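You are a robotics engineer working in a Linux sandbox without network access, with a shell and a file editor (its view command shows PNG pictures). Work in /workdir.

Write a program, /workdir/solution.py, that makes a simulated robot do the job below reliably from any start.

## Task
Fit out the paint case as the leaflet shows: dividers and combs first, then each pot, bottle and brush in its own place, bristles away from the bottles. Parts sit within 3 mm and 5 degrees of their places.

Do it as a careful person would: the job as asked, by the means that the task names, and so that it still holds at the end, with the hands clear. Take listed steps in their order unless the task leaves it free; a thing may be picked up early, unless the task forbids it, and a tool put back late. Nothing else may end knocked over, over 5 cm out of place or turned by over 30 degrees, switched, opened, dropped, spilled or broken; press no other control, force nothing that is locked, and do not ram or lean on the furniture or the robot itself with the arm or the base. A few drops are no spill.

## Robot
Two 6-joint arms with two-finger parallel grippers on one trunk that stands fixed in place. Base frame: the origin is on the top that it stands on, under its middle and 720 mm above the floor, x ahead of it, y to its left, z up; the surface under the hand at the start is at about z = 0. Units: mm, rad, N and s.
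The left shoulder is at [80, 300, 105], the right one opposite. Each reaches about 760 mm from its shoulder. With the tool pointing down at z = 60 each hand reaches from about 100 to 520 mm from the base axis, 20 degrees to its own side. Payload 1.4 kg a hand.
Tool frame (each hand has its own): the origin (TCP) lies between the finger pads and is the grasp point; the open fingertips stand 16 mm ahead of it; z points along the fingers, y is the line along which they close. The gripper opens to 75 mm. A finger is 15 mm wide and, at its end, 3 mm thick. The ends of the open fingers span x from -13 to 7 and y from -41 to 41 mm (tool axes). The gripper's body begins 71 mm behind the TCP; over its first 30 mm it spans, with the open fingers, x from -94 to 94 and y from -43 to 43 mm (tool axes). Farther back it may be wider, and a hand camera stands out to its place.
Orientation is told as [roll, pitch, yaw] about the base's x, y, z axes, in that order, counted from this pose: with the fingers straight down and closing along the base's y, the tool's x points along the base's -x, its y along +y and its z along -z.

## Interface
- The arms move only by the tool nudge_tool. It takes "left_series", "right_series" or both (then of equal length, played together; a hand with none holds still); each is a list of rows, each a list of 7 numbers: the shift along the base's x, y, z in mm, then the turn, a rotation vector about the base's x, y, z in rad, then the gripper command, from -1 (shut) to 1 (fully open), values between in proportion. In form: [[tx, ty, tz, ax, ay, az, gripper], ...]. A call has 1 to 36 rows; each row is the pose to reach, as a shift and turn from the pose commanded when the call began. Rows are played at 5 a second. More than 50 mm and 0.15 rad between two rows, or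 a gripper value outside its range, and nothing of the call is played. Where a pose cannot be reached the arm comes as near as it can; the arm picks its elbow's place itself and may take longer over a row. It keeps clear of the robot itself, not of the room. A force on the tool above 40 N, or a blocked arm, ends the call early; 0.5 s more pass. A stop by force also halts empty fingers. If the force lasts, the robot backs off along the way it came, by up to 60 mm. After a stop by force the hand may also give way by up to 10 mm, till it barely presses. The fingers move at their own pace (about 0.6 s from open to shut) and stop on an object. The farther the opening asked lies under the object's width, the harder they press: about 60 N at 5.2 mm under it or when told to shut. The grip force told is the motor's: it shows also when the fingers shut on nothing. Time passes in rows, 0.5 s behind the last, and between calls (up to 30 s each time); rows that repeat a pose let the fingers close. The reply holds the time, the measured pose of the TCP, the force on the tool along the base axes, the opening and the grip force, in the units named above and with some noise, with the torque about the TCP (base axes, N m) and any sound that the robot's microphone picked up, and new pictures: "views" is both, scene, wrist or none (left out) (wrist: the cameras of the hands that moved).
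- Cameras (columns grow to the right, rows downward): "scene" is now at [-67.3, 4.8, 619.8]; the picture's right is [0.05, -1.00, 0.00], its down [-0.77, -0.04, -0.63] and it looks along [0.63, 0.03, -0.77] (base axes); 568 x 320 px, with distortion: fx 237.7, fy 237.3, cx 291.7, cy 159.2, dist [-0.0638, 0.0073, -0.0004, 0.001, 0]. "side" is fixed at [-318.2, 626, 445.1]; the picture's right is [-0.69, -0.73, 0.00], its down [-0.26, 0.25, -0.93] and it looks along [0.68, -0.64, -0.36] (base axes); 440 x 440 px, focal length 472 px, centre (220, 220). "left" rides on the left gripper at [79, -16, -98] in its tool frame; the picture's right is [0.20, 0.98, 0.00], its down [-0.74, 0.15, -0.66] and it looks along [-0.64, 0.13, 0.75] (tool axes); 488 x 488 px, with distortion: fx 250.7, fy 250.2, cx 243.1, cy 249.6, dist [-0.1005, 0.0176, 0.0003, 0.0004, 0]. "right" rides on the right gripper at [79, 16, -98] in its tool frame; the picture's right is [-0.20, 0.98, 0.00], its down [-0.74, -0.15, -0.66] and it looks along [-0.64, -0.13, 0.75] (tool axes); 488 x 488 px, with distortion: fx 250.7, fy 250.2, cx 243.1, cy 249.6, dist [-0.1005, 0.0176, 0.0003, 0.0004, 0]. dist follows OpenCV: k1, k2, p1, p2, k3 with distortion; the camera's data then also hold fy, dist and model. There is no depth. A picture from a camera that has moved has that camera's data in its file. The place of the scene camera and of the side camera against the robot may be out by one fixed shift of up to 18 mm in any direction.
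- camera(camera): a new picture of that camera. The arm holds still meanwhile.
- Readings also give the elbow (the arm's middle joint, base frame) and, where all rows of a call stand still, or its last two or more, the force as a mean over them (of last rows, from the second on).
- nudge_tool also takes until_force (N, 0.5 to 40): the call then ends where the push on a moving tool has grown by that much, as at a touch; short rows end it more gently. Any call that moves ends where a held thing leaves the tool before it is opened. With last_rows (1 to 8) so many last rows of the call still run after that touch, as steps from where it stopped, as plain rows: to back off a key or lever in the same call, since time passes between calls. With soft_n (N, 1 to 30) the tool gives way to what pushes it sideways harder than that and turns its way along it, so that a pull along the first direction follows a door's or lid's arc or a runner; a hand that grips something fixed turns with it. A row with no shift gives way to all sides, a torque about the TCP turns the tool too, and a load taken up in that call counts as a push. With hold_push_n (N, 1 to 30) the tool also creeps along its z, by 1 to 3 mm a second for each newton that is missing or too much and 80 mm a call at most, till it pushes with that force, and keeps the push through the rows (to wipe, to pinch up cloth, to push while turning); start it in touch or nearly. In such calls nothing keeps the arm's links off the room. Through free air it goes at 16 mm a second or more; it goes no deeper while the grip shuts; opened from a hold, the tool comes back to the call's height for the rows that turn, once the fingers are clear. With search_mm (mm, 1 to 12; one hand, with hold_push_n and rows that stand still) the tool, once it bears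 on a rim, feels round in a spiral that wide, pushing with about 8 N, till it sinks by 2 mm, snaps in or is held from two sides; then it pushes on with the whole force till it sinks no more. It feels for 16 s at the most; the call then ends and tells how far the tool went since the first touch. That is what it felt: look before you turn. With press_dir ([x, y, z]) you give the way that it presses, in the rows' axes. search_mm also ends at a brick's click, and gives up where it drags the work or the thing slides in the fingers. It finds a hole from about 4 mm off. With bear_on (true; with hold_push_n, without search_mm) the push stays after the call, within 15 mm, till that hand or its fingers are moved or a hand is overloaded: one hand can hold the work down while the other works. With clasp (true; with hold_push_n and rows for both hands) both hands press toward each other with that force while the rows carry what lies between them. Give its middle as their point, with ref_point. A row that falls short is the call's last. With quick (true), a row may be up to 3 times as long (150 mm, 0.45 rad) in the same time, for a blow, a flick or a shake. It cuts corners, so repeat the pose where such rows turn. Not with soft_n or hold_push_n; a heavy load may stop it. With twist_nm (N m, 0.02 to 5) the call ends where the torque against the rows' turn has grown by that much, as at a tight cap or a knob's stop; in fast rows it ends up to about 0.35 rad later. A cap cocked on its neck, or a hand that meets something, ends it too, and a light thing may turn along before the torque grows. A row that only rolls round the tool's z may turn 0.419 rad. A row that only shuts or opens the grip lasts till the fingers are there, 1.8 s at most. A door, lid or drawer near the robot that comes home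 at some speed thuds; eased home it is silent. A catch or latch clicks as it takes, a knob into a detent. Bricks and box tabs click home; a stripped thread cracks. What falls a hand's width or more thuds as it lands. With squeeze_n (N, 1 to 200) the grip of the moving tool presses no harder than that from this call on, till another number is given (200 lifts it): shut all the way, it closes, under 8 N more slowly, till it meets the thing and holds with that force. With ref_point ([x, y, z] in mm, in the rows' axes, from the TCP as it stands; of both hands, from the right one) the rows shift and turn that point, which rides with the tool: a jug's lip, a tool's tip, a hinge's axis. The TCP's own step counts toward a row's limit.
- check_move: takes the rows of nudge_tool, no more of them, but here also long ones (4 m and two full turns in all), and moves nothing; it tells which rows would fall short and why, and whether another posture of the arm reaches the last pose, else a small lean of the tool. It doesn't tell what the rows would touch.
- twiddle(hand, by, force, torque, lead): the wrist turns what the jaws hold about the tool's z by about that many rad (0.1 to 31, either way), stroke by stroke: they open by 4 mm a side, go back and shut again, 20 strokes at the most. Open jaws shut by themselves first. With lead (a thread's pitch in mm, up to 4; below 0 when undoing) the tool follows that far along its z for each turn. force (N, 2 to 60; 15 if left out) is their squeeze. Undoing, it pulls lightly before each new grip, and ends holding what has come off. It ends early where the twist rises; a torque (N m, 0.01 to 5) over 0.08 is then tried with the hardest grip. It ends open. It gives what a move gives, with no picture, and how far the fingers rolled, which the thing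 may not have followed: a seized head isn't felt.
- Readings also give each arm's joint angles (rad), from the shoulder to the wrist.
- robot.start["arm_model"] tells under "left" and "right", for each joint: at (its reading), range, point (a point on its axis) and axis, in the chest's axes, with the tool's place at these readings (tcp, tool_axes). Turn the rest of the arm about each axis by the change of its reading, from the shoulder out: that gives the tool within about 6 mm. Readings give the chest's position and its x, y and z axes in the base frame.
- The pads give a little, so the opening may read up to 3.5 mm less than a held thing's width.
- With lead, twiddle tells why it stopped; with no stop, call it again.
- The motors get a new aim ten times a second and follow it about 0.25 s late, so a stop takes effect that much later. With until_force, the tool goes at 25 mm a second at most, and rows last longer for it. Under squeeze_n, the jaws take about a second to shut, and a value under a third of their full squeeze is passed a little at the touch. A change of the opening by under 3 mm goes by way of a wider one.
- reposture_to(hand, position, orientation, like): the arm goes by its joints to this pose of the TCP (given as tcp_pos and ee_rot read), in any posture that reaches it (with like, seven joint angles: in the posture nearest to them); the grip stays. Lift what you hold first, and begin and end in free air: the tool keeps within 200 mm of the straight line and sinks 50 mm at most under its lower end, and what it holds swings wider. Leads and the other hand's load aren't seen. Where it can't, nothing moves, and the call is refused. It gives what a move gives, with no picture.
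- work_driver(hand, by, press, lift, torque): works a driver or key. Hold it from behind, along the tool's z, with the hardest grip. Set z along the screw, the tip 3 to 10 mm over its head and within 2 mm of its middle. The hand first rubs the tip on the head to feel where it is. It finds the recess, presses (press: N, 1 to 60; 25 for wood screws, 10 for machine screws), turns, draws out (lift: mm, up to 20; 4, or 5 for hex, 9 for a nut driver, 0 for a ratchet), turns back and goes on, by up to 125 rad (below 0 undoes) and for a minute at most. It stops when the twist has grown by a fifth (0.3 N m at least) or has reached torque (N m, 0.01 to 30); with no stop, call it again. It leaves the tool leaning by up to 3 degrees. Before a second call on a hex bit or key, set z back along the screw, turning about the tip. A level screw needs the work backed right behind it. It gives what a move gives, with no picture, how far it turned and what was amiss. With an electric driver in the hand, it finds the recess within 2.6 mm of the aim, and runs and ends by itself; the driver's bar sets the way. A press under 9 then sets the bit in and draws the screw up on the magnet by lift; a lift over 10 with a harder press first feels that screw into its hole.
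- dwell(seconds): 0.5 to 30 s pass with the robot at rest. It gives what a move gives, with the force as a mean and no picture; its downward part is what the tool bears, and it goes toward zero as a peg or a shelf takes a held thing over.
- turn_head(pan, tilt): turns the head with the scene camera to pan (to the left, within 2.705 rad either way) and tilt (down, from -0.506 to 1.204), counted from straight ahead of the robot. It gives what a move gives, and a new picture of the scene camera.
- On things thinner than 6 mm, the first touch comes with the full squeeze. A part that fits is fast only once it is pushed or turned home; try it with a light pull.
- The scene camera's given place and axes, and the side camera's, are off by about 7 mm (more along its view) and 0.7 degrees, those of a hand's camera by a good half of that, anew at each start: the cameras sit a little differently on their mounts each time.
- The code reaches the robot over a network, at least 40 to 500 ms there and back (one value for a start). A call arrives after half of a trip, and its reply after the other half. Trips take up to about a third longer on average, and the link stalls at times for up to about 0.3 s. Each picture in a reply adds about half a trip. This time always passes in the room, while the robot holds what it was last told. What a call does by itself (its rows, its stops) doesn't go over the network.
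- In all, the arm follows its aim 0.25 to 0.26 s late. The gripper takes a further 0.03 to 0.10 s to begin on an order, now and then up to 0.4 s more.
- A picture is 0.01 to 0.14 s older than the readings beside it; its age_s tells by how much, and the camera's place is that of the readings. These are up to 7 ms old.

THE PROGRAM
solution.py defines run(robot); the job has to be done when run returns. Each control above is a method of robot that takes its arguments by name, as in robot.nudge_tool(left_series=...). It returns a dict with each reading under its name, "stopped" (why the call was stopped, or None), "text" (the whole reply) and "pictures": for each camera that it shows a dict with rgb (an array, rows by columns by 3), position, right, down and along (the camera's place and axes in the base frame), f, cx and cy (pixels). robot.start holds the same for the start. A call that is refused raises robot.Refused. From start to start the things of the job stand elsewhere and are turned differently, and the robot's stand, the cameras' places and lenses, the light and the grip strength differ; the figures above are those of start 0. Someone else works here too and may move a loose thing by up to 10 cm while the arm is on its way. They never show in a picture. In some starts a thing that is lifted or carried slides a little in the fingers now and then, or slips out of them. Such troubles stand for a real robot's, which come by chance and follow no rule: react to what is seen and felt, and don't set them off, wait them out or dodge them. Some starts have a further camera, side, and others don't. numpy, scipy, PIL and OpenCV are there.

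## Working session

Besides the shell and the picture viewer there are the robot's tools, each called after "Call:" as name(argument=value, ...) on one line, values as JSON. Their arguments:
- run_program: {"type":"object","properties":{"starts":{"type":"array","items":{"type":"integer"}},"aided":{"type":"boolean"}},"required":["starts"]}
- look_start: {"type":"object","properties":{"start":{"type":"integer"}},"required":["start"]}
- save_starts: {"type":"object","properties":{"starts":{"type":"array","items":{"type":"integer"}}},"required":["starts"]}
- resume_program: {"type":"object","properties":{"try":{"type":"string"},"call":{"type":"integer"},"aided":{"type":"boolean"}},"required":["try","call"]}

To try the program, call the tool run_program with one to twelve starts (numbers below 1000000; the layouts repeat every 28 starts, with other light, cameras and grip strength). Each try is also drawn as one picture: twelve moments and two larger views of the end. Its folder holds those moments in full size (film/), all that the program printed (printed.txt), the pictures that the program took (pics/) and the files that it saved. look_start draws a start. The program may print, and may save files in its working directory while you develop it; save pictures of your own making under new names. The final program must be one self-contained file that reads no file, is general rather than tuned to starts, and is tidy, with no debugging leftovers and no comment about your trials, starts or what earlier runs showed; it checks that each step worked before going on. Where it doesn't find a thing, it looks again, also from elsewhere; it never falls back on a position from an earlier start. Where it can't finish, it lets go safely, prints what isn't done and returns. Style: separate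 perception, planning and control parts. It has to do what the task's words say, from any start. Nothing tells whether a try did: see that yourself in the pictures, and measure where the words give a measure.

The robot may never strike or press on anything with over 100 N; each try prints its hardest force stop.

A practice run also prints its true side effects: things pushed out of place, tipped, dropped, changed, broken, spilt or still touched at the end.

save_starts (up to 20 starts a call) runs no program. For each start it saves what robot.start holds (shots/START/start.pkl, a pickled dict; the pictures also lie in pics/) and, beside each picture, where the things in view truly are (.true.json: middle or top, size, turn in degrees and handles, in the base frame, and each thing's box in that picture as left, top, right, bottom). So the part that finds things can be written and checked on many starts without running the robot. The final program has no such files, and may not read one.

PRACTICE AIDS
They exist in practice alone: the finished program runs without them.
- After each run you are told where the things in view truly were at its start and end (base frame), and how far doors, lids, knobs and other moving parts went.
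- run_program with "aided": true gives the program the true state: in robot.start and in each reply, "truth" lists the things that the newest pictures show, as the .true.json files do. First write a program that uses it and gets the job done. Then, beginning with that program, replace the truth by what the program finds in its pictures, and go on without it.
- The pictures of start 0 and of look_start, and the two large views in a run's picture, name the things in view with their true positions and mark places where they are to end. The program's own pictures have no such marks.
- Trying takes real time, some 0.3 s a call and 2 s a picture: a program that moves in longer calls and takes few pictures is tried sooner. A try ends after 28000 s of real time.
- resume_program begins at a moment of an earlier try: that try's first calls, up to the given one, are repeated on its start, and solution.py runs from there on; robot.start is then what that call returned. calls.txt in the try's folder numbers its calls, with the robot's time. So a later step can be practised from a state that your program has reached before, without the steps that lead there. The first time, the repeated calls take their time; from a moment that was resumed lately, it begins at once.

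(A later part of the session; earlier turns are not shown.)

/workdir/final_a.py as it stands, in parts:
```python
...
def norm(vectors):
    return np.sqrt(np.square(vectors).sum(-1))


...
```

Call:
run_program(starts=[64,65,66,67,68,69,70,71,72,73,74,75])

```text
start 64: the program ran to its end; ended at 1461 s after 650 calls; force stops 0; side effects: none; picture: runs/043_start64/film.png
truly, at the start (base frame, mm): wooden paint case middle [378.0, 124.0, 22.0], turned -94.0 degrees; long divider middle [166.0, 121.0, 20.0], turned -96.0 degrees; short divider middle [434.0, 496.0, 20.0], turned -103.0 degrees; short divider middle [426.0, 461.0, 20.0], turned -103.0 degrees; short divider middle [418.0, 426.0, 20.0], turned -103.0 degrees; short divider middle [410.0, 391.0, 20.0], turned -103.0 degrees; short divider middle [402.0, 355.0, 20.0], turned -103.0 degrees; brush comb middle [220.0, 102.0, 15.0], turned -16.0 degrees; brush comb middle [266.0, -170.0, 15.0], turned 73.0 degrees; red paint pot middle [189.0, -83.0, 28.0], turned 48.0 degrees; orange paint pot middle [96.0, -41.0, 28.0], turned 178.0 degrees; yellow paint pot middle [276.0, -302.0, 28.0], turned 119.0 degrees; green paint pot middle [377.0, -273.0, 28.0], turned 147.0 degrees; blue paint pot middle [477.0, -232.0, 28.0], turned 71.0 degrees; purple paint pot middle [136.0, -149.0, 28.0], turned 107.0 degrees; oil bottle middle [253.0, -65.0, 37.0], turned 53.0 degrees
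truly, at the end (base frame, mm): wooden paint case middle [377.0, 128.0, 22.0], turned -94.0 degrees; long divider middle [413.0, 125.0, 27.0], turned -94.0 degrees; short divider middle [437.0, 214.0, 27.0], turned -93.0 degrees; short divider middle [435.0, 169.0, 27.0], turned -93.0 degrees; short divider middle [431.0, 124.0, 27.0], turned -93.0 degrees; short divider middle [429.0, 79.0, 27.0], turned -93.0 degrees; short divider middle [427.0, 34.0, 27.0], turned -94.0 degrees; brush comb middle [347.0, 190.0, 20.0], turned 86.0 degrees; brush comb middle [341.0, 95.0, 20.0], turned -94.0 degrees; red paint pot middle [445.0, 238.0, 40.0], turned 89.0 degrees; orange paint pot middle [444.0, 193.0, 40.0], turned 54.0 degrees; yellow paint pot middle [438.0, 145.0, 40.0], turned -140.0 degrees; green paint pot middle [437.0, 99.0, 40.0], turned -141.0 degrees; blue paint pot middle [433.0, 56.0, 40.0], turned 113.0 degrees; purple paint pot middle [433.0, 10.0, 40.0], turned 164.0 degrees; oil bottle middle [312.0, 21.0, 49.0], turned 49.0 degrees
Try 1: the comb 2 isn't in its place.
The paint case is fitted out.

start 65: the program ran to its end; ended at 1172 s after 631 calls; force stops 0; side effects: none; picture: runs/043_start65/film.png
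truly, at the start (base frame, mm): wooden paint case middle [381.0, 372.0, 22.0], turned -92.0 degrees; long divider middle [180.0, 386.0, 20.0], turned -88.0 degrees; short divider middle [446.0, 785.0, 20.0], turned -80.0 degrees; short divider middle [452.0, 749.0, 20.0], turned -80.0 degrees; short divider middle [459.0, 714.0, 20.0], turned -80.0 degrees; short divider middle [465.0, 678.0, 20.0], turned -80.0 degrees; short divider middle [472.0, 643.0, 20.0], turned -80.0 degrees; brush comb middle [242.0, 484.0, 15.0], turned 4.0 degrees; brush comb middle [256.0, 362.0, 15.0], turned 179.0 degrees; red paint pot middle [234.0, 248.0, 28.0], turned 175.0 degrees; orange paint pot middle [294.0, 131.0, 28.0], turned -83.0 degrees; yellow paint pot middle [234.0, -12.0, 28.0], turned 67.0 degrees; green paint pot middle [163.0, 179.0, 28.0], turned -90.0 degrees; blue paint pot middle [367.0, 124.0, 28.0], turned 148.0 degrees; purple paint pot middle [122.0, 409.0, 28.0], turned 123.0 degrees; oil bottle middle [433.0, 131.0, 37.0], turned -36.0 degrees
truly, at the end (base frame, mm): wooden paint case middle [380.0, 371.0, 22.0], turned -93.0 degrees; long divider middle [417.0, 369.0, 27.0], turned 88.0 degrees; short divider middle [439.0, 458.0, 27.0], turned -93.0 degrees; short divider middle [437.0, 413.0, 27.0], turned -92.0 degrees; short divider middle [435.0, 368.0, 27.0], turned -92.0 degrees; short divider middle [433.0, 323.0, 27.0], turned -92.0 degrees; short divider middle [431.0, 278.0, 27.0], turned -92.0 degrees; brush comb middle [345.0, 337.0, 20.0], turned -93.0 degrees; brush comb middle [350.0, 432.0, 20.0], turned 87.0 degrees; red paint pot middle [446.0, 481.0, 40.0], turned 112.0 degrees; orange paint pot middle [446.0, 435.0, 40.0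], turned 154.0 degrees; yellow paint pot middle [442.0, 391.0, 40.0], turned -175.0 degrees; green paint pot middle [440.0, 346.0, 40.0], turned -33.0 degrees; blue paint pot middle [438.0, 302.0, 40.0], turned -124.0 degrees; purple paint pot middle [436.0, 254.0, 40.0], turned -15.0 degrees; oil bottle middle [317.0, 263.0, 49.0], turned 36.0 degrees
Try 1: the orange pot isn't in its place.
The paint case is fitted out.

start 66: the program ran to its end; ended at 1331 s after 880 calls; force stops 0; side effects: none; picture: runs/043_start66/film.png
truly, at the start (base frame, mm): wooden paint case middle [363.0, -46.0, 22.0], turned -91.0 degrees; long divider middle [172.0, -87.0, 20.0], turned -106.0 degrees; short divider middle [510.0, 327.0, 20.0], turned -120.0 degrees; short divider middle [492.0, 296.0, 20.0], turned -120.0 degrees; short divider middle [474.0, 265.0, 20.0], turned -120.0 degrees; short divider middle [456.0, 234.0, 20.0], turned -120.0 degrees; short divider middle [437.0, 203.0, 20.0], turned -120.0 degrees; brush comb middle [240.0, 20.0, 15.0], turned 0.0 degrees; brush comb middle [172.0, -407.0, 15.0], turned 25.0 degrees; red paint pot middle [274.0, -292.0, 28.0], turned 43.0 degrees; orange paint pot middle [491.0, -454.0, 28.0], turned 132.0 degrees; yellow paint pot middle [408.0, -264.0, 28.0], turned 96.0 degrees; green paint pot middle [245.0, -472.0, 28.0], turned -21.0 degrees; blue paint pot middle [44.0, -127.0, 28.0], turned -26.0 degrees; purple paint pot middle [392.0, -366.0, 28.0], turned -57.0 degrees; oil bottle middle [179.0, -262.0, 37.0], turned 14.0 degrees
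truly, at the end (base frame, mm): wooden paint case middle [363.0, -46.0, 22.0], turned -91.0 degrees; long divider middle [400.0, -48.0, 27.0], turned -91.0 degrees; short divider middle [420.0, 42.0, 27.0], turned -91.0 degrees; short divider middle [419.0, -3.0, 27.0], turned -91.0 degrees; short divider middle [418.0, -48.0, 27.0], turned -91.0 degrees; short divider middle [417.0, -93.0, 27.0], turned -91.0 degrees; short divider middle [417.0, -138.0, 27.0], turned -91.0 degrees; brush comb middle [331.0, 14.0, 20.0], turned 89.0 degrees; brush comb middle [329.0, -81.0, 20.0], turned 89.0 degrees; red paint pot middle [428.0, 67.0, 40.0], turned 72.0 degrees; orange paint pot middle [426.0, 19.0, 40.0], turned -154.0 degrees; yellow paint pot middle [425.0, -25.0, 40.0], turned 170.0 degrees; green paint pot middle [424.0, -71.0, 40.0], turned 83.0 degrees; blue paint pot middle [423.0, -118.0, 40.0], turned -128.0 degrees; purple paint pot middle [424.0, -162.0, 40.0], turned 16.0 degrees; oil bottle middle [302.0, -157.0, 49.0], turned 74.0 degrees
Try 1: the right arm was stopped: stopped in row 1 (right hand): the held thing left the tool; the commanded pose is now the measured one.
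The blue pot slipped out of the fingers.
Try 1: the right arm was stopped: stopped in row 3 (right hand): the held thing left the tool; the commanded pose is now the measured one.
The oil bottle slipped out of the fingers.
Try 1: the blue brush isn't in its place.
Try 2: the blue brush isn't in its place.
Try 1: the red brush isn't in its place.
The paint case is fitted out.

start 67: the program ran to its end; ended at 1273 s after 649 calls; force stops 0; side effects: none; picture: runs/043_start67/film.png
truly, at the start (base frame, mm): wooden paint case middle [385.0, -154.0, 22.0], turned -89.0 degrees; long divider middle [183.0, -204.0, 20.0], turned -86.0 degrees; short divider middle [405.0, 225.0, 20.0], turned -93.0 degrees; short divider middle [403.0, 189.0, 20.0], turned -93.0 degrees; short divider middle [401.0, 153.0, 20.0], turned -93.0 degrees; short divider middle [399.0, 117.0, 20.0], turned -93.0 degrees; short divider middle [397.0, 81.0, 20.0], turned -93.0 degrees; brush comb middle [243.0, -40.0, 15.0], turned 5.0 degrees; brush comb middle [233.0, -214.0, 15.0], turned 8.0 degrees; red paint pot middle [238.0, -299.0, 28.0], turned 2.0 degrees; orange paint pot middle [150.0, -443.0, 28.0], turned 75.0 degrees; yellow paint pot middle [108.0, -150.0, 28.0], turned -140.0 degrees; green paint pot middle [266.0, -426.0, 28.0], turned 155.0 degrees; blue paint pot middle [364.0, -528.0, 28.0], turned -9.0 degrees; purple paint pot middle [500.0, -415.0, 28.0], turned 132.0 degrees; oil bottle middle [176.0, -520.0, 37.0], turned -145.0 degrees
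truly, at the end (base frame, mm): wooden paint case middle [385.0, -155.0, 22.0], turned -89.0 degrees; long divider middle [422.0, -154.0, 27.0], turned 91.0 degrees; short divider middle [439.0, -64.0, 27.0], turned -89.0 degrees; short divider middle [440.0, -109.0, 27.0], turned -89.0 degrees; short divider middle [440.0, -154.0, 27.0], turned -89.0 degrees; short divider middle [441.0, -199.0, 27.0], turned -89.0 degrees; short divider middle [442.0, -244.0, 27.0], turned -89.0 degrees; brush comb middle [351.0, -95.0, 20.0], turned -89.0 degrees; brush comb middle [353.0, -191.0, 20.0], turned -89.0 degrees; red paint pot middle [446.0, -39.0, 40.0], turned 48.0 degrees; orange paint pot middle [446.0, -86.0, 40.0], turned 136.0 degrees; yellow paint pot middle [447.0, -133.0, 40.0], turned 86.0 degrees; green paint pot middle [448.0, -176.0, 40.0], turned -99.0 degrees; blue paint pot middle [448.0, -219.0, 40.0], turned 83.0 degrees; purple paint pot middle [449.0, -266.0, 40.0], turned -152.0 degrees; oil bottle middle [329.0, -266.0, 49.0], turned -24.0 degrees
Try 1: the red pot isn't in its place.
The paint case is fitted out.

start 68: the program ran to its end; ended at 1306 s after 926 calls; force stops 0; side effects: none; picture: runs/043_start68/film.png
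truly, at the start (base frame, mm): wooden paint case middle [371.0, 0.0, 22.0], turned -90.0 degrees; long divider middle [156.0, -43.0, 20.0], turned -93.0 degrees; short divider middle [489.0, 371.0, 20.0], turned -97.0 degrees; short divider middle [485.0, 335.0, 20.0], turned -97.0 degrees; short divider middle [481.0, 300.0, 20.0], turned -97.0 degrees; short divider middle [476.0, 264.0, 20.0], turned -97.0 degrees; short divider middle [472.0, 228.0, 20.0], turned -97.0 degrees; brush comb middle [253.0, 9.0, 15.0], turned -1.0 degrees; brush comb middle [42.0, -103.0, 15.0], turned -9.0 degrees; red paint pot middle [294.0, -347.0, 28.0], turned 163.0 degrees; orange paint pot middle [227.0, -180.0, 28.0], turned -87.0 degrees; yellow paint pot middle [208.0, -403.0, 28.0], turned 15.0 degrees; green paint pot middle [171.0, -240.0, 28.0], turned -62.0 degrees; blue paint pot middle [164.0, -328.0, 28.0], turned 153.0 degrees; purple paint pot middle [339.0, -283.0, 28.0], turned -160.0 degrees; oil bottle middle [459.0, -208.0, 37.0], turned -179.0 degrees
truly, at the end (base frame, mm): wooden paint case middle [371.0, 0.0, 22.0], turned -90.0 degrees; long divider middle [408.0, -1.0, 27.0], turned -90.0 degrees; short divider middle [427.0, 90.0, 27.0], turned -90.0 degrees; short divider middle [427.0, 45.0, 27.0], turned -90.0 degrees; short divider middle [426.0, 0.0, 27.0], turned -90.0 degrees; short divider middle [427.0, -46.0, 27.0], turned -89.0 degrees; short divider middle [427.0, -90.0, 27.0], turned -90.0 degrees; brush comb middle [338.0, 60.0, 20.0], turned 90.0 degrees; brush comb middle [338.0, -35.0, 20.0], turned -90.0 degrees; red paint pot middle [433.0, 113.0, 40.0], turned -107.0 degrees; orange paint pot middle [435.0, 67.0, 40.0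], turned -71.0 degrees; yellow paint pot middle [433.0, 24.0, 40.0], turned 46.0 degrees; green paint pot middle [433.0, -23.0, 40.0], turned -62.0 degrees; blue paint pot middle [432.0, -67.0, 40.0], turned 34.0 degrees; purple paint pot middle [433.0, -114.0, 40.0], turned -100.0 degrees; oil bottle middle [312.0, -110.0, 49.0], turned -150.0 degrees
Try 1: the long divider doesn't go in.
Try 1: the green pot isn't in its place.
Try 2: the green pot isn't in its place.
Try 3: the green pot isn't in its place.
Try 1: the red brush isn't in its place.
The paint case is fitted out.

start 69: the program ran to its end; ended at 1126 s after 570 calls; force stops 0; side effects: none; picture: runs/043_start69/film.png
truly, at the start (base frame, mm): wooden paint case middle [376.0, 218.0, 22.0], turned -91.0 degrees; long divider middle [199.0, 182.0, 20.0], turned -90.0 degrees; short divider middle [446.0, 590.0, 20.0], turned -77.0 degrees; short divider middle [455.0, 555.0, 20.0], turned -77.0 degrees; short divider middle [463.0, 520.0, 20.0], turned -77.0 degrees; short divider middle [471.0, 485.0, 20.0], turned -77.0 degrees; short divider middle [479.0, 450.0, 20.0], turned -77.0 degrees; brush comb middle [227.0, 328.0, 15.0], turned 2.0 degrees; brush comb middle [366.0, -3.0, 15.0], turned 59.0 degrees; red paint pot middle [142.0, -200.0, 28.0], turned 138.0 degrees; orange paint pot middle [378.0, -117.0, 28.0], turned -154.0 degrees; yellow paint pot middle [131.0, -124.0, 28.0], turned -99.0 degrees; green paint pot middle [283.0, -47.0, 28.0], turned -90.0 degrees; blue paint pot middle [96.0, 57.0, 28.0], turned 106.0 degrees; purple paint pot middle [284.0, -142.0, 28.0], turned -87.0 degrees; oil bottle middle [121.0, -63.0, 37.0], turned 47.0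 degrees
truly, at the end (base frame, mm): wooden paint case middle [375.0, 216.0, 22.0], turned -91.0 degrees; long divider middle [411.0, 216.0, 27.0], turned -91.0 degrees; short divider middle [431.0, 306.0, 27.0], turned -90.0 degrees; short divider middle [431.0, 261.0, 27.0], turned -90.0 degrees; short divider middle [430.0, 216.0, 27.0], turned -90.0 degrees; short divider middle [429.0, 170.0, 27.0], turned -91.0 degrees; short divider middle [429.0, 125.0, 27.0], turned -90.0 degrees; brush comb middle [342.0, 277.0, 20.0], turned -91.0 degrees; brush comb middle [341.0, 182.0, 20.0], turned 89.0 degrees; red paint pot middle [437.0, 329.0, 40.0], turned -132.0 degrees; orange paint pot middle [437.0, 284.0, 40.0], turned -169.0 degrees; yellow paint pot middle [436.0, 239.0, 40.0], turned -69.0 degrees; green paint pot middle [437.0, 194.0, 40.0], turned -76.0 degrees; blue paint pot middle [437.0, 149.0, 40.0], turned 165.0 degrees; purple paint pot middle [435.0, 101.0, 40.0], turned -88.0 degrees; oil bottle middle [315.0, 106.0, 49.0], turned -13.0 degrees
The paint case is fitted out.

start 70: the program ran to its end; ended at 1293 s after 605 calls; force stops 0; side effects: none; picture: runs/043_start70/film.png
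truly, at the start (base frame, mm): wooden paint case middle [372.0, 33.0, 22.0], turned -88.0 degrees; long divider middle [188.0, 50.0, 20.0], turned -90.0 degrees; short divider middle [442.0, 450.0, 20.0], turned -110.0 degrees; short divider middle [430.0, 416.0, 20.0], turned -110.0 degrees; short divider middle [417.0, 382.0, 20.0], turned -110.0 degrees; short divider middle [405.0, 349.0, 20.0], turned -110.0 degrees; short divider middle [392.0, 315.0, 20.0], turned -110.0 degrees; brush comb middle [238.0, 102.0, 15.0], turned -1.0 degrees; brush comb middle [70.0, 83.0, 15.0], turned 65.0 degrees; red paint pot middle [228.0, -112.0, 28.0], turned 103.0 degrees; orange paint pot middle [519.0, -235.0, 28.0], turned -84.0 degrees; yellow paint pot middle [100.0, -88.0, 28.0], turned -55.0 degrees; green paint pot middle [163.0, -170.0, 28.0], turned -33.0 degrees; blue paint pot middle [296.0, -177.0, 28.0], turned -65.0 degrees; purple paint pot middle [174.0, -304.0, 28.0], turned 161.0 degrees; oil bottle middle [377.0, -337.0, 37.0], turned 179.0 degrees
truly, at the end (base frame, mm): wooden paint case middle [372.0, 33.0, 22.0], turned -88.0 degrees; long divider middle [409.0, 34.0, 27.0], turned -88.0 degrees; short divider middle [425.0, 124.0, 27.0], turned -88.0 degrees; short divider middle [426.0, 80.0, 27.0], turned -89.0 degrees; short divider middle [428.0, 35.0, 27.0], turned -89.0 degrees; short divider middle [429.0, -11.0, 27.0], turned -88.0 degrees; short divider middle [430.0, -56.0, 27.0], turned -88.0 degrees; brush comb middle [341.0, -4.0, 20.0], turned -88.0 degrees; brush comb middle [337.0, 92.0, 20.0], turned 92.0 degrees; red paint pot middle [432.0, 147.0, 40.0], turned 134.0 degrees; orange paint pot middle [432.0, 102.0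, 40.0], turned -22.0 degrees; yellow paint pot middle [435.0, 59.0, 40.0], turned 22.0 degrees; green paint pot middle [436.0, 13.0, 40.0], turned -15.0 degrees; blue paint pot middle [436.0, -33.0, 40.0], turned -32.0 degrees; purple paint pot middle [437.0, -81.0, 40.0], turned 149.0 degrees; oil bottle middle [318.0, -80.0, 49.0], turned -119.0 degrees
The paint case is fitted out.

start 71: the program ran to its end; ended at 1046 s after 602 calls; force stops 0; side effects: none; picture: runs/043_start71/film.png
truly, at the start (base frame, mm): wooden paint case middle [366.0, 215.0, 22.0], turned -94.0 degrees; long divider middle [167.0, 206.0, 20.0], turned -106.0 degrees; short divider middle [430.0, 560.0, 20.0], turned -106.0 degrees; short divider middle [420.0, 525.0, 20.0], turned -106.0 degrees; short divider middle [411.0, 490.0, 20.0], turned -106.0 degrees; short divider middle [401.0, 456.0, 20.0], turned -106.0 degrees; short divider middle [391.0, 421.0, 20.0], turned -106.0 degrees; brush comb middle [232.0, 260.0, 15.0], turned 176.0 degrees; brush comb middle [233.0, 138.0, 15.0], turned 6.0 degrees; red paint pot middle [308.0, 20.0, 28.0], turned 110.0 degrees; orange paint pot middle [66.0, 153.0, 28.0], turned 122.0 degrees; yellow paint pot middle [129.0, -64.0, 28.0], turned -164.0 degrees; green paint pot middle [339.0, -87.0, 28.0], turned 64.0 degrees; blue paint pot middle [265.0, -97.0, 28.0], turned 79.0 degrees; purple paint pot middle [223.0, -179.0, 28.0], turned 132.0 degrees; oil bottle middle [372.0, -21.0, 37.0], turned -142.0 degrees
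truly, at the end (base frame, mm): wooden paint case middle [366.0, 215.0, 22.0], turned -94.0 degrees; long divider middle [403.0, 213.0, 27.0], turned 86.0 degrees; short divider middle [428.0, 301.0, 27.0], turned -93.0 degrees; short divider middle [425.0, 257.0, 27.0], turned -94.0 degrees; short divider middle [421.0, 211.0, 27.0], turned -94.0 degrees; short divider middle [418.0, 166.0, 27.0], turned -94.0 degrees; short divider middle [415.0, 122.0, 27.0], turned -94.0 degrees; brush comb middle [337.0, 278.0, 20.0], turned -94.0 degrees; brush comb middle [331.0, 182.0, 20.0], turned 86.0 degrees; red paint pot middle [435.0, 323.0, 40.0], turned 105.0 degrees; orange paint pot middle [432.0, 279.0, 40.0], turned 87.0 degrees; yellow paint pot middle [428.0, 235.0, 40.0], turned -153.0 degrees; green paint pot middle [426.0, 190.0, 40.0], turned 29.0 degrees; blue paint pot middle [423.0, 145.0, 40.0], turned 89.0 degrees; purple paint pot middle [420.0, 99.0, 40.0], turned -158.0 degrees; oil bottle middle [300.0, 110.0, 49.0], turned -147.0 degrees
Try 1: the long divider sticks.
Try 1: the purple pot isn't in its place.
The paint case is fitted out.

start 72: the program ran to its end; ended at 1508 s after 766 calls; force stops 0; side effects: none; picture: runs/043_start72/film.png
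truly, at the start (base frame, mm): wooden paint case middle [374.0, 83.0, 22.0], turned -87.0 degrees; long divider middle [163.0, 136.0, 20.0], turned -92.0 degrees; short divider middle [413.0, 499.0, 20.0], turned -71.0 degrees; short divider middle [425.0, 465.0, 20.0], turned -71.0 degrees; short divider middle [437.0, 431.0, 20.0], turned -71.0 degrees; short divider middle [448.0, 397.0, 20.0], turned -71.0 degrees; short divider middle [460.0, 363.0, 20.0], turned -71.0 degrees; brush comb middle [237.0, 168.0, 15.0], turned -167.0 degrees; brush comb middle [233.0, 9.0, 15.0], turned -1.0 degrees; red paint pot middle [64.0, -150.0, 28.0], turned -26.0 degrees; orange paint pot middle [256.0, -267.0, 28.0], turned 72.0 degrees; yellow paint pot middle [444.0, -144.0, 28.0], turned -118.0 degrees; green paint pot middle [370.0, -344.0, 28.0], turned -65.0 degrees; blue paint pot middle [423.0, -270.0, 28.0], turned 38.0 degrees; purple paint pot middle [360.0, -128.0, 28.0], turned 163.0 degrees; oil bottle middle [126.0, -80.0, 37.0], turned -131.0 degrees
truly, at the end (base frame, mm): wooden paint case middle [374.0, 82.0, 22.0], turned -87.0 degrees; long divider middle [410.0, 84.0, 27.0], turned -87.0 degrees; short divider middle [425.0, 175.0, 27.0], turned -88.0 degrees; short divider middle [427.0, 129.0, 27.0], turned -87.0 degrees; short divider middle [429.0, 85.0, 27.0], turned -87.0 degrees; short divider middle [431.0, 39.0, 27.0], turned -87.0 degrees; short divider middle [433.0, -5.0, 27.0], turned -87.0 degrees; brush comb middle [338.0, 140.0, 20.0], turned -87.0 degrees; brush comb middle [343.0, 45.0, 20.0], turned 93.0 degrees; red paint pot middle [431.0, 199.0, 40.0], turned 36.0 degrees; orange paint pot middle [433.0, 154.0, 40.0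], turned 90.0 degrees; yellow paint pot middle [435.0, 108.0, 40.0], turned -145.0 degrees; green paint pot middle [436.0, 63.0, 40.0], turned 12.0 degrees; blue paint pot middle [438.0, 17.0, 40.0], turned 102.0 degrees; purple paint pot middle [441.0, -28.0, 40.0], turned -164.0 degrees; oil bottle middle [319.0, -32.0, 49.0], turned 157.0 degrees
Try 1: the long divider doesn't go in.
Try 2: the long divider doesn't go in.
Try 1: the short divider 2 sticks.
Try 1: the left arm was stopped: stopped in row 7 (left hand): the held thing left the tool; the commanded pose is now the measured one.
The short divider 5 slipped out of the fingers.
Try 2: the short divider 5 is out of reach.
Try 3: the short divider 5 wasn't gripped.
The paint case is fitted out.

start 73: the program ran to its end; ended at 1275 s after 607 calls; force stops 0; side effects: none; picture: runs/043_start73/film.png
truly, at the start (base frame, mm): wooden paint case middle [369.0, 120.0, 22.0], turned -91.0 degrees; long divider middle [196.0, 141.0, 20.0], turned -93.0 degrees; short divider middle [398.0, 470.0, 20.0], turned -79.0 degrees; short divider middle [405.0, 435.0, 20.0], turned -79.0 degrees; short divider middle [413.0, 399.0, 20.0], turned -79.0 degrees; short divider middle [420.0, 364.0, 20.0], turned -79.0 degrees; short divider middle [427.0, 329.0, 20.0], turned -79.0 degrees; brush comb middle [242.0, 216.0, 15.0], turned -1.0 degrees; brush comb middle [239.0, 5.0, 15.0], turned 2.0 degrees; red paint pot middle [456.0, -323.0, 28.0], turned 99.0 degrees; orange paint pot middle [364.0, -335.0, 28.0], turned -108.0 degrees; yellow paint pot middle [407.0, -136.0, 28.0], turned -13.0 degrees; green paint pot middle [265.0, -170.0, 28.0], turned 179.0 degrees; blue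 paint pot middle [204.0, -202.0, 28.0], turned 38.0 degrees; purple paint pot middle [489.0, -138.0, 28.0], turned 63.0 degrees; oil bottle middle [84.0, 99.0, 37.0], turned -127.0 degrees
truly, at the end (base frame, mm): wooden paint case middle [369.0, 120.0, 22.0], turned -91.0 degrees; long divider middle [406.0, 120.0, 27.0], turned -91.0 degrees; short divider middle [427.0, 210.0, 27.0], turned -92.0 degrees; short divider middle [426.0, 165.0, 27.0], turned -92.0 degrees; short divider middle [425.0, 119.0, 27.0], turned -92.0 degrees; short divider middle [424.0, 74.0, 27.0], turned -92.0 degrees; short divider middle [423.0, 29.0, 27.0], turned -92.0 degrees; brush comb middle [338.0, 181.0, 20.0], turned 89.0 degrees; brush comb middle [335.0, 86.0, 20.0], turned 89.0 degrees; red paint pot middle [435.0, 233.0, 40.0], turned -158.0 degrees; orange paint pot middle [432.0, 187.0, 40.0], turned -35.0 degrees; yellow paint pot middle [432.0, 143.0, 40.0], turned -44.0 degrees; green paint pot middle [432.0, 97.0, 40.0], turned 163.0 degrees; blue paint pot middle [430.0, 52.0, 40.0], turned 7.0 degrees; purple paint pot middle [429.0, 4.0, 40.0], turned 106.0 degrees; oil bottle middle [309.0, 11.0, 49.0], turned -39.0 degrees
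Try 1: the comb 2 doesn't go in.
The paint case is fitted out.

start 74: the program ran to its end; ended at 1307 s after 888 calls; force stops 0; side effects: none; picture: runs/043_start74/film.png
truly, at the start (base frame, mm): wooden paint case middle [380.0, 195.0, 22.0], turned -93.0 degrees; long divider middle [204.0, 201.0, 20.0], turned -87.0 degrees; short divider middle [430.0, 583.0, 20.0], turned -100.0 degrees; short divider middle [424.0, 548.0, 20.0], turned -100.0 degrees; short divider middle [418.0, 512.0, 20.0], turned -100.0 degrees; short divider middle [412.0, 477.0, 20.0], turned -100.0 degrees; short divider middle [406.0, 441.0, 20.0], turned -100.0 degrees; brush comb middle [249.0, 280.0, 15.0], turned 178.0 degrees; brush comb middle [124.0, 183.0, 15.0], turned 122.0 degrees; red paint pot middle [461.0, -151.0, 28.0], turned -174.0 degrees; orange paint pot middle [502.0, -95.0, 28.0], turned 6.0 degrees; yellow paint pot middle [423.0, -39.0, 28.0], turned -106.0 degrees; green paint pot middle [254.0, -21.0, 28.0], turned 132.0 degrees; blue paint pot middle [108.0, -163.0, 28.0], turned -47.0 degrees; purple paint pot middle [115.0, 31.0, 28.0], turned -102.0 degrees; oil bottle middle [257.0, -118.0, 37.0], turned 62.0 degrees
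truly, at the end (base frame, mm): wooden paint case middle [378.0, 197.0, 22.0], turned -92.0 degrees; long divider middle [415.0, 196.0, 27.0], turned 88.0 degrees; short divider middle [437.0, 284.0, 27.0], turned -93.0 degrees; short divider middle [435.0, 240.0, 27.0], turned -92.0 degrees; short divider middle [433.0, 195.0, 27.0], turned -93.0 degrees; short divider middle [432.0, 150.0, 27.0], turned -93.0 degrees; short divider middle [430.0, 105.0, 27.0], turned -92.0 degrees; brush comb middle [344.0, 163.0, 20.0], turned -92.0 degrees; brush comb middle [348.0, 258.0, 20.0], turned 88.0 degrees; red paint pot middle [443.0, 309.0, 40.0], turned -175.0 degrees; orange paint pot middle [442.0, 263.0, 40.0], turned 3.0 degrees; yellow paint pot middle [440.0, 218.0, 40.0], turned -123.0 degrees; green paint pot middle [439.0, 174.0, 40.0], turned 145.0 degrees; blue paint pot middle [438.0, 128.0, 40.0], turned -4.0 degrees; purple paint pot middle [436.0, 82.0, 40.0], turned -45.0 degrees; oil bottle middle [315.0, 89.0, 49.0], turned 60.0 degrees
Try 1: the long divider sticks.
Try 1: the orange pot isn't in its place.
Try 1: the red brush isn't in its place.
Try 1: the blue brush isn't in its place.
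Try 1: the green brush isn't in its place.
Try 1: the blue brush isn't in its place.
The paint case is fitted out.

start 75: the program ran to its end; ended at 1024 s after 623 calls; force stops 0; side effects: none; picture: runs/043_start75/film.png
truly, at the start (base frame, mm): wooden paint case middle [382.0, 227.0, 22.0], turned -91.0 degrees; long divider middle [152.0, 206.0, 20.0], turned -92.0 degrees; short divider middle [425.0, 548.0, 20.0], turned -99.0 degrees; short divider middle [419.0, 513.0, 20.0], turned -99.0 degrees; short divider middle [414.0, 477.0, 20.0], turned -99.0 degrees; short divider middle [408.0, 442.0, 20.0], turned -99.0 degrees; short divider middle [402.0, 406.0, 20.0], turned -99.0 degrees; brush comb middle [237.0, 329.0, 15.0], turned -20.0 degrees; brush comb middle [217.0, -2.0, 15.0], turned 34.0 degrees; red paint pot middle [232.0, 120.0, 28.0], turned 162.0 degrees; orange paint pot middle [379.0, 40.0, 28.0], turned -84.0 degrees; yellow paint pot middle [89.0, -114.0, 28.0], turned -178.0 degrees; green paint pot middle [136.0, -42.0, 28.0], turned -34.0 degrees; blue paint pot middle [64.0, 153.0, 28.0], turned -120.0 degrees; purple paint pot middle [347.0, -155.0, 28.0], turned -148.0 degrees; oil bottle middle [424.0, -137.0, 37.0], turned 4.0 degrees
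truly, at the end (base frame, mm): wooden paint case middle [382.0, 227.0, 22.0], turned -91.0 degrees; long divider middle [419.0, 226.0, 27.0], turned -91.0 degrees; short divider middle [439.0, 316.0, 27.0], turned -91.0 degrees; short divider middle [438.0, 271.0, 27.0], turned -91.0 degrees; short divider middle [437.0, 226.0, 27.0], turned -91.0 degrees; short divider middle [437.0, 181.0, 27.0], turned -91.0 degrees; short divider middle [436.0, 136.0, 27.0], turned -90.0 degrees; brush comb middle [350.0, 288.0, 20.0], turned -91.0 degrees; brush comb middle [348.0, 192.0, 20.0], turned 89.0 degrees; red paint pot middle [446.0, 339.0, 40.0], turned 177.0 degrees; orange paint pot middle [445.0, 294.0, 40.0], turned -99.0 degrees; yellow paint pot middle [444.0, 248.0, 40.0], turned -134.0 degrees; green paint pot middle [443.0, 203.0, 40.0], turned -19.0 degrees; blue paint pot middle [443.0, 159.0, 40.0], turned 14.0 degrees; purple paint pot middle [442.0, 114.0, 40.0], turned -118.0 degrees; oil bottle middle [321.0, 118.0, 49.0], turned 19.0 degrees
Try 1: the left arm was stopped: stopped in row 7 (left hand): the held thing left the tool; the commanded pose is now the measured one.
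The blue pot slipped out of the fingers.
The paint case is fitted out.
```

```bash
cd /workdir; cat > dev/ends.py <<'E'
# usage: ends.py file ; lines: start: case x y yaw | long | 5 shorts | 2 combs | 6 pots | oil  (x y pairs)
import sys, numpy as np
from scipy.optimize import least_squares
for line in open(sys.argv[1]):
    if not line.strip(): continue
    s, rest = line.split(':'); v = np.array(rest.replace('|', ' ').split(), float); c, p = v[:3], v[3:].reshape(-1, 2)
    shorts = p[1:6][np.argsort(-p[1:6, 1])]; combs = p[6:8][np.argsort(-p[6:8, 1])]; p = np.vstack([p[:1], shorts, combs, p[8:]])
    nom = np.array([(36.8, 0), *[(55.3, y) for y in (90, 45, 0, -45, -90)], (-33, 60), (-33, -35), *[(62.1, y) for y in (113.6, 67.5, 22.5, -22.5, -67.5, -113.6)], (-59.1, -111)])
    def err(k):
        R = np.array([[np.cos(k[2]), -np.sin(k[2])], [np.sin(k[2]), np.cos(k[2])]]); return (p - k[:2]) @ R - nom
    tight = [*range(8), 14]
    k = least_squares(lambda k: np.r_[err(k)[tight].ravel(), 1.5 * (k[:2] - c[:2]), 1.5 * (np.degrees(k[2]) - c[2] - 90)], [*c[:2], 0]).x
    e = np.linalg.norm(err(k), axis=1)
    print(s, 'tight max %.1f' % e[tight].max(), 'pots', e[8:14].round(1), 'dx', err(k)[8:14, 0].round(1), 'dy', err(k)[8:14, 1].round(1))
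E
cat > dev/ends43.txt <<'E'
64: 377 128 -94 | 413 125 | 437 214 435 169 431 124 429 79 427 34 | 347 190 341 95 | 445 238 444 193 438 145 437 99 433 56 433 10 | 312 21
65: 380 371 -93 | 417 369 | 439 458 437 413 435 368 433 323 431 278 | 345 337 350 432 | 446 481 446 435 442 391 440 346 438 302 436 254 | 317 263
66: 363 -46 -91 | 400 -48 | 420 42 419 -3 418 -48 417 -93 417 -138 | 331 14 329 -81 | 428 67 426 19 425 -25 424 -71 423 -118 424 -162 | 302 -157
67: 385 -155 -89 | 422 -154 | 439 -64 440 -109 440 -154 441 -199 442 -244 | 351 -95 353 -191 | 446 -39 446 -86 447 -133 448 -176 448 -219 449 -266 | 329 -266
68: 371 0 -90 | 408 -1 | 427 90 427 45 426 0 427 -46 427 -90 | 338 60 338 -35 | 433 113 435 67 433 24 433 -23 432 -67 433 -114 | 312 -110
69: 375 216 -91 | 411 216 | 431 306 431 261 430 216 429 170 429 125 | 342 277 341 182 | 437 329 437 284 436 239 437 194 437 149 435 101 | 315 106
70: 372 33 -88 | 409 34 | 425 124 426 80 428 35 429 -11 430 -56 | 341 -4 337 92 | 432 147 432 102 435 59 436 13 436 -33 437 -81 | 318 -80
71: 366 215 -94 | 403 213 | 428 301 425 257 421 211 418 166 415 122 | 337 278 331 182 | 435 323 432 279 428 235 426 190 423 145 420 99 | 300 110
72: 374 82 -87 | 410 84 | 425 175 427 129 429 85 431 39 433 -5 | 338 140 343 45 | 431 199 433 154 435 108 436 63 438 17 441 -28 | 319 -32
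73: 369 120 -91 | 406 120 | 427 210 426 165 425 119 424 74 423 29 | 338 181 335 86 | 435 233 432 187 432 143 432 97 430 52 429 4 | 309 11
74: 378 197 -92 | 415 196 | 437 284 435 240 433 195 432 150 430 105 | 344 163 348 258 | 443 309 442 263 440 218 439 174 438 128 436 82 | 315 89
75: 382 227 -91 | 419 226 | 439 316 438 271 437 226 437 181 436 136 | 350 288 348 192 | 446 339 445 294 444 248 443 203 443 159 442 114 | 321 118
E
python dev/ends.py dev/ends43.txt; cat dev/last.py; python dev/last.py 043; ls runs/043_start66 runs/043_start66/film
```

```text
64 tight max 1.2 pots [1.  2.1 2.4 2.4 1.6 1.4] dx [-0.7  1.1 -2.  -0.1 -1.5  1.3] dy [ 0.7  1.8 -1.4 -2.4 -0.6 -0.4]
65 tight max 1.2 pots [1.3 0.9 1.3 1.2 1.8 0.9] dx [-1.2  0.9 -1.1 -1.  -1.  -0.8] dy [-0.4 -0.2  0.6  0.6  1.5 -0.4]
66 tight max 0.6 pots [1.6 0.6 0.6 0.8 2.7 1.2] dx [ 0.8 -0.3 -0.5 -0.6 -0.7  1.1] dy [ 1.4 -0.6  0.4 -0.6 -2.6 -0.5]
67 tight max 1.3 pots [1.4 0.3 1.7 0.4 2.3 1.4] dx [ 0.7 -0.1  0.1  0.3 -0.4 -0.3] dy [ 1.2  0.3 -1.7  0.2  2.3  1.3]
68 tight max 1.0 pots [0.7 1.5 1.7 0.4 1.4 0.2] dx [-0.6  1.5 -0.4 -0.3 -1.2 -0.1] dy [-0.4 -0.3  1.7 -0.3  0.7 -0.2]
69 tight max 0.8 pots [1.2 1.1 1.4 1.1 1.4 1.1] dx [-1.2 -0.6 -1.1  0.4  1.  -0.5] dy [-0.2  0.9  0.9  1.   1.  -1. ]
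70 tight max 1.0 pots [1.9 0.3 2.2 1.1 0.8 2.6] dx [ 1.4 -0.1  1.4  0.8 -0.7 -1.3] dy [-1.4 -0.3  1.7  0.7 -0.3 -2.2]
71 tight max 1.3 pots [1.8 1.2 2.4 1.6 1.4 1.4] dx [-1.1 -1.  -1.9 -0.7 -0.5 -0.2] dy [-1.4  0.6  1.5  1.4  1.3  1.3]
72 tight max 0.9 pots [0.9 1.8 0.8 1.  1.  0.7] dx [ 0.6  0.5  0.3 -0.8 -0.9 -0. ] dy [ 0.7  1.7  0.7  0.7 -0.3  0.7]
73 tight max 0.9 pots [1.2 0.9 1.3 0.9 0.4 1.7] dx [ 1.2 -0.9 -0.   0.9 -0.3 -0.3] dy [ 0.2  0.3  1.3  0.3  0.3 -1.6]
74 tight max 0.8 pots [1.8 1.3 1.4 1.9 0.9 0.9] dx [-1.7 -0.9 -1.2 -0.5  0.3  0.1] dy [0.8 0.9 0.8 1.8 0.8 0.9]
75 tight max 0.9 pots [0.5 0.7 0.7 0.8 0.6 1.7] dx [-0.2 -0.4 -0.5 -0.7  0.1 -0.1] dy [-0.5  0.6 -0.4 -0.4  0.6  1.7]
# python dev/last.py run first last [back] : the last picture of each try
import sys,glob,re
from PIL import Image, ImageDraw
run=sys.argv[1]; back=int(sys.argv[2]) if len(sys.argv)>2 else 1
dirs=sorted(glob.glob(f'/workdir/runs/{run}_start*'),key=lambda d:int(d.split('start')[1]))
out=Image.new('RGB',(488*4,488*((len(dirs)+3)//4)))
for k,d in enumerate(dirs):
    fs=sorted(glob.glob(d+'/pics/*.png'),key=lambda f:int(f.split('/')[-1].split('_')[0]))
    im=Image.open(fs[-back]).convert('RGB'); ImageDraw.Draw(im).text((5,5),d[-11:]+' '+fs[-back].split('/')[-1],fill=(255,0,0))
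    out.paste(im,((k%4)*488,(k//4)*488))
out.save('/workdir/v/a.png')
runs/043_start66:
calls.txt
film
film.png
pics
printed.txt
solution.py

runs/043_start66/film:
00_0s.png
01_52s.png
02_93s.png
03_151s.png
04_214s.png
05_333s.png
06_460s.png
07_667s.png
08_783s.png
09_964s.png
10_1132s.png
11_1331s.png
```

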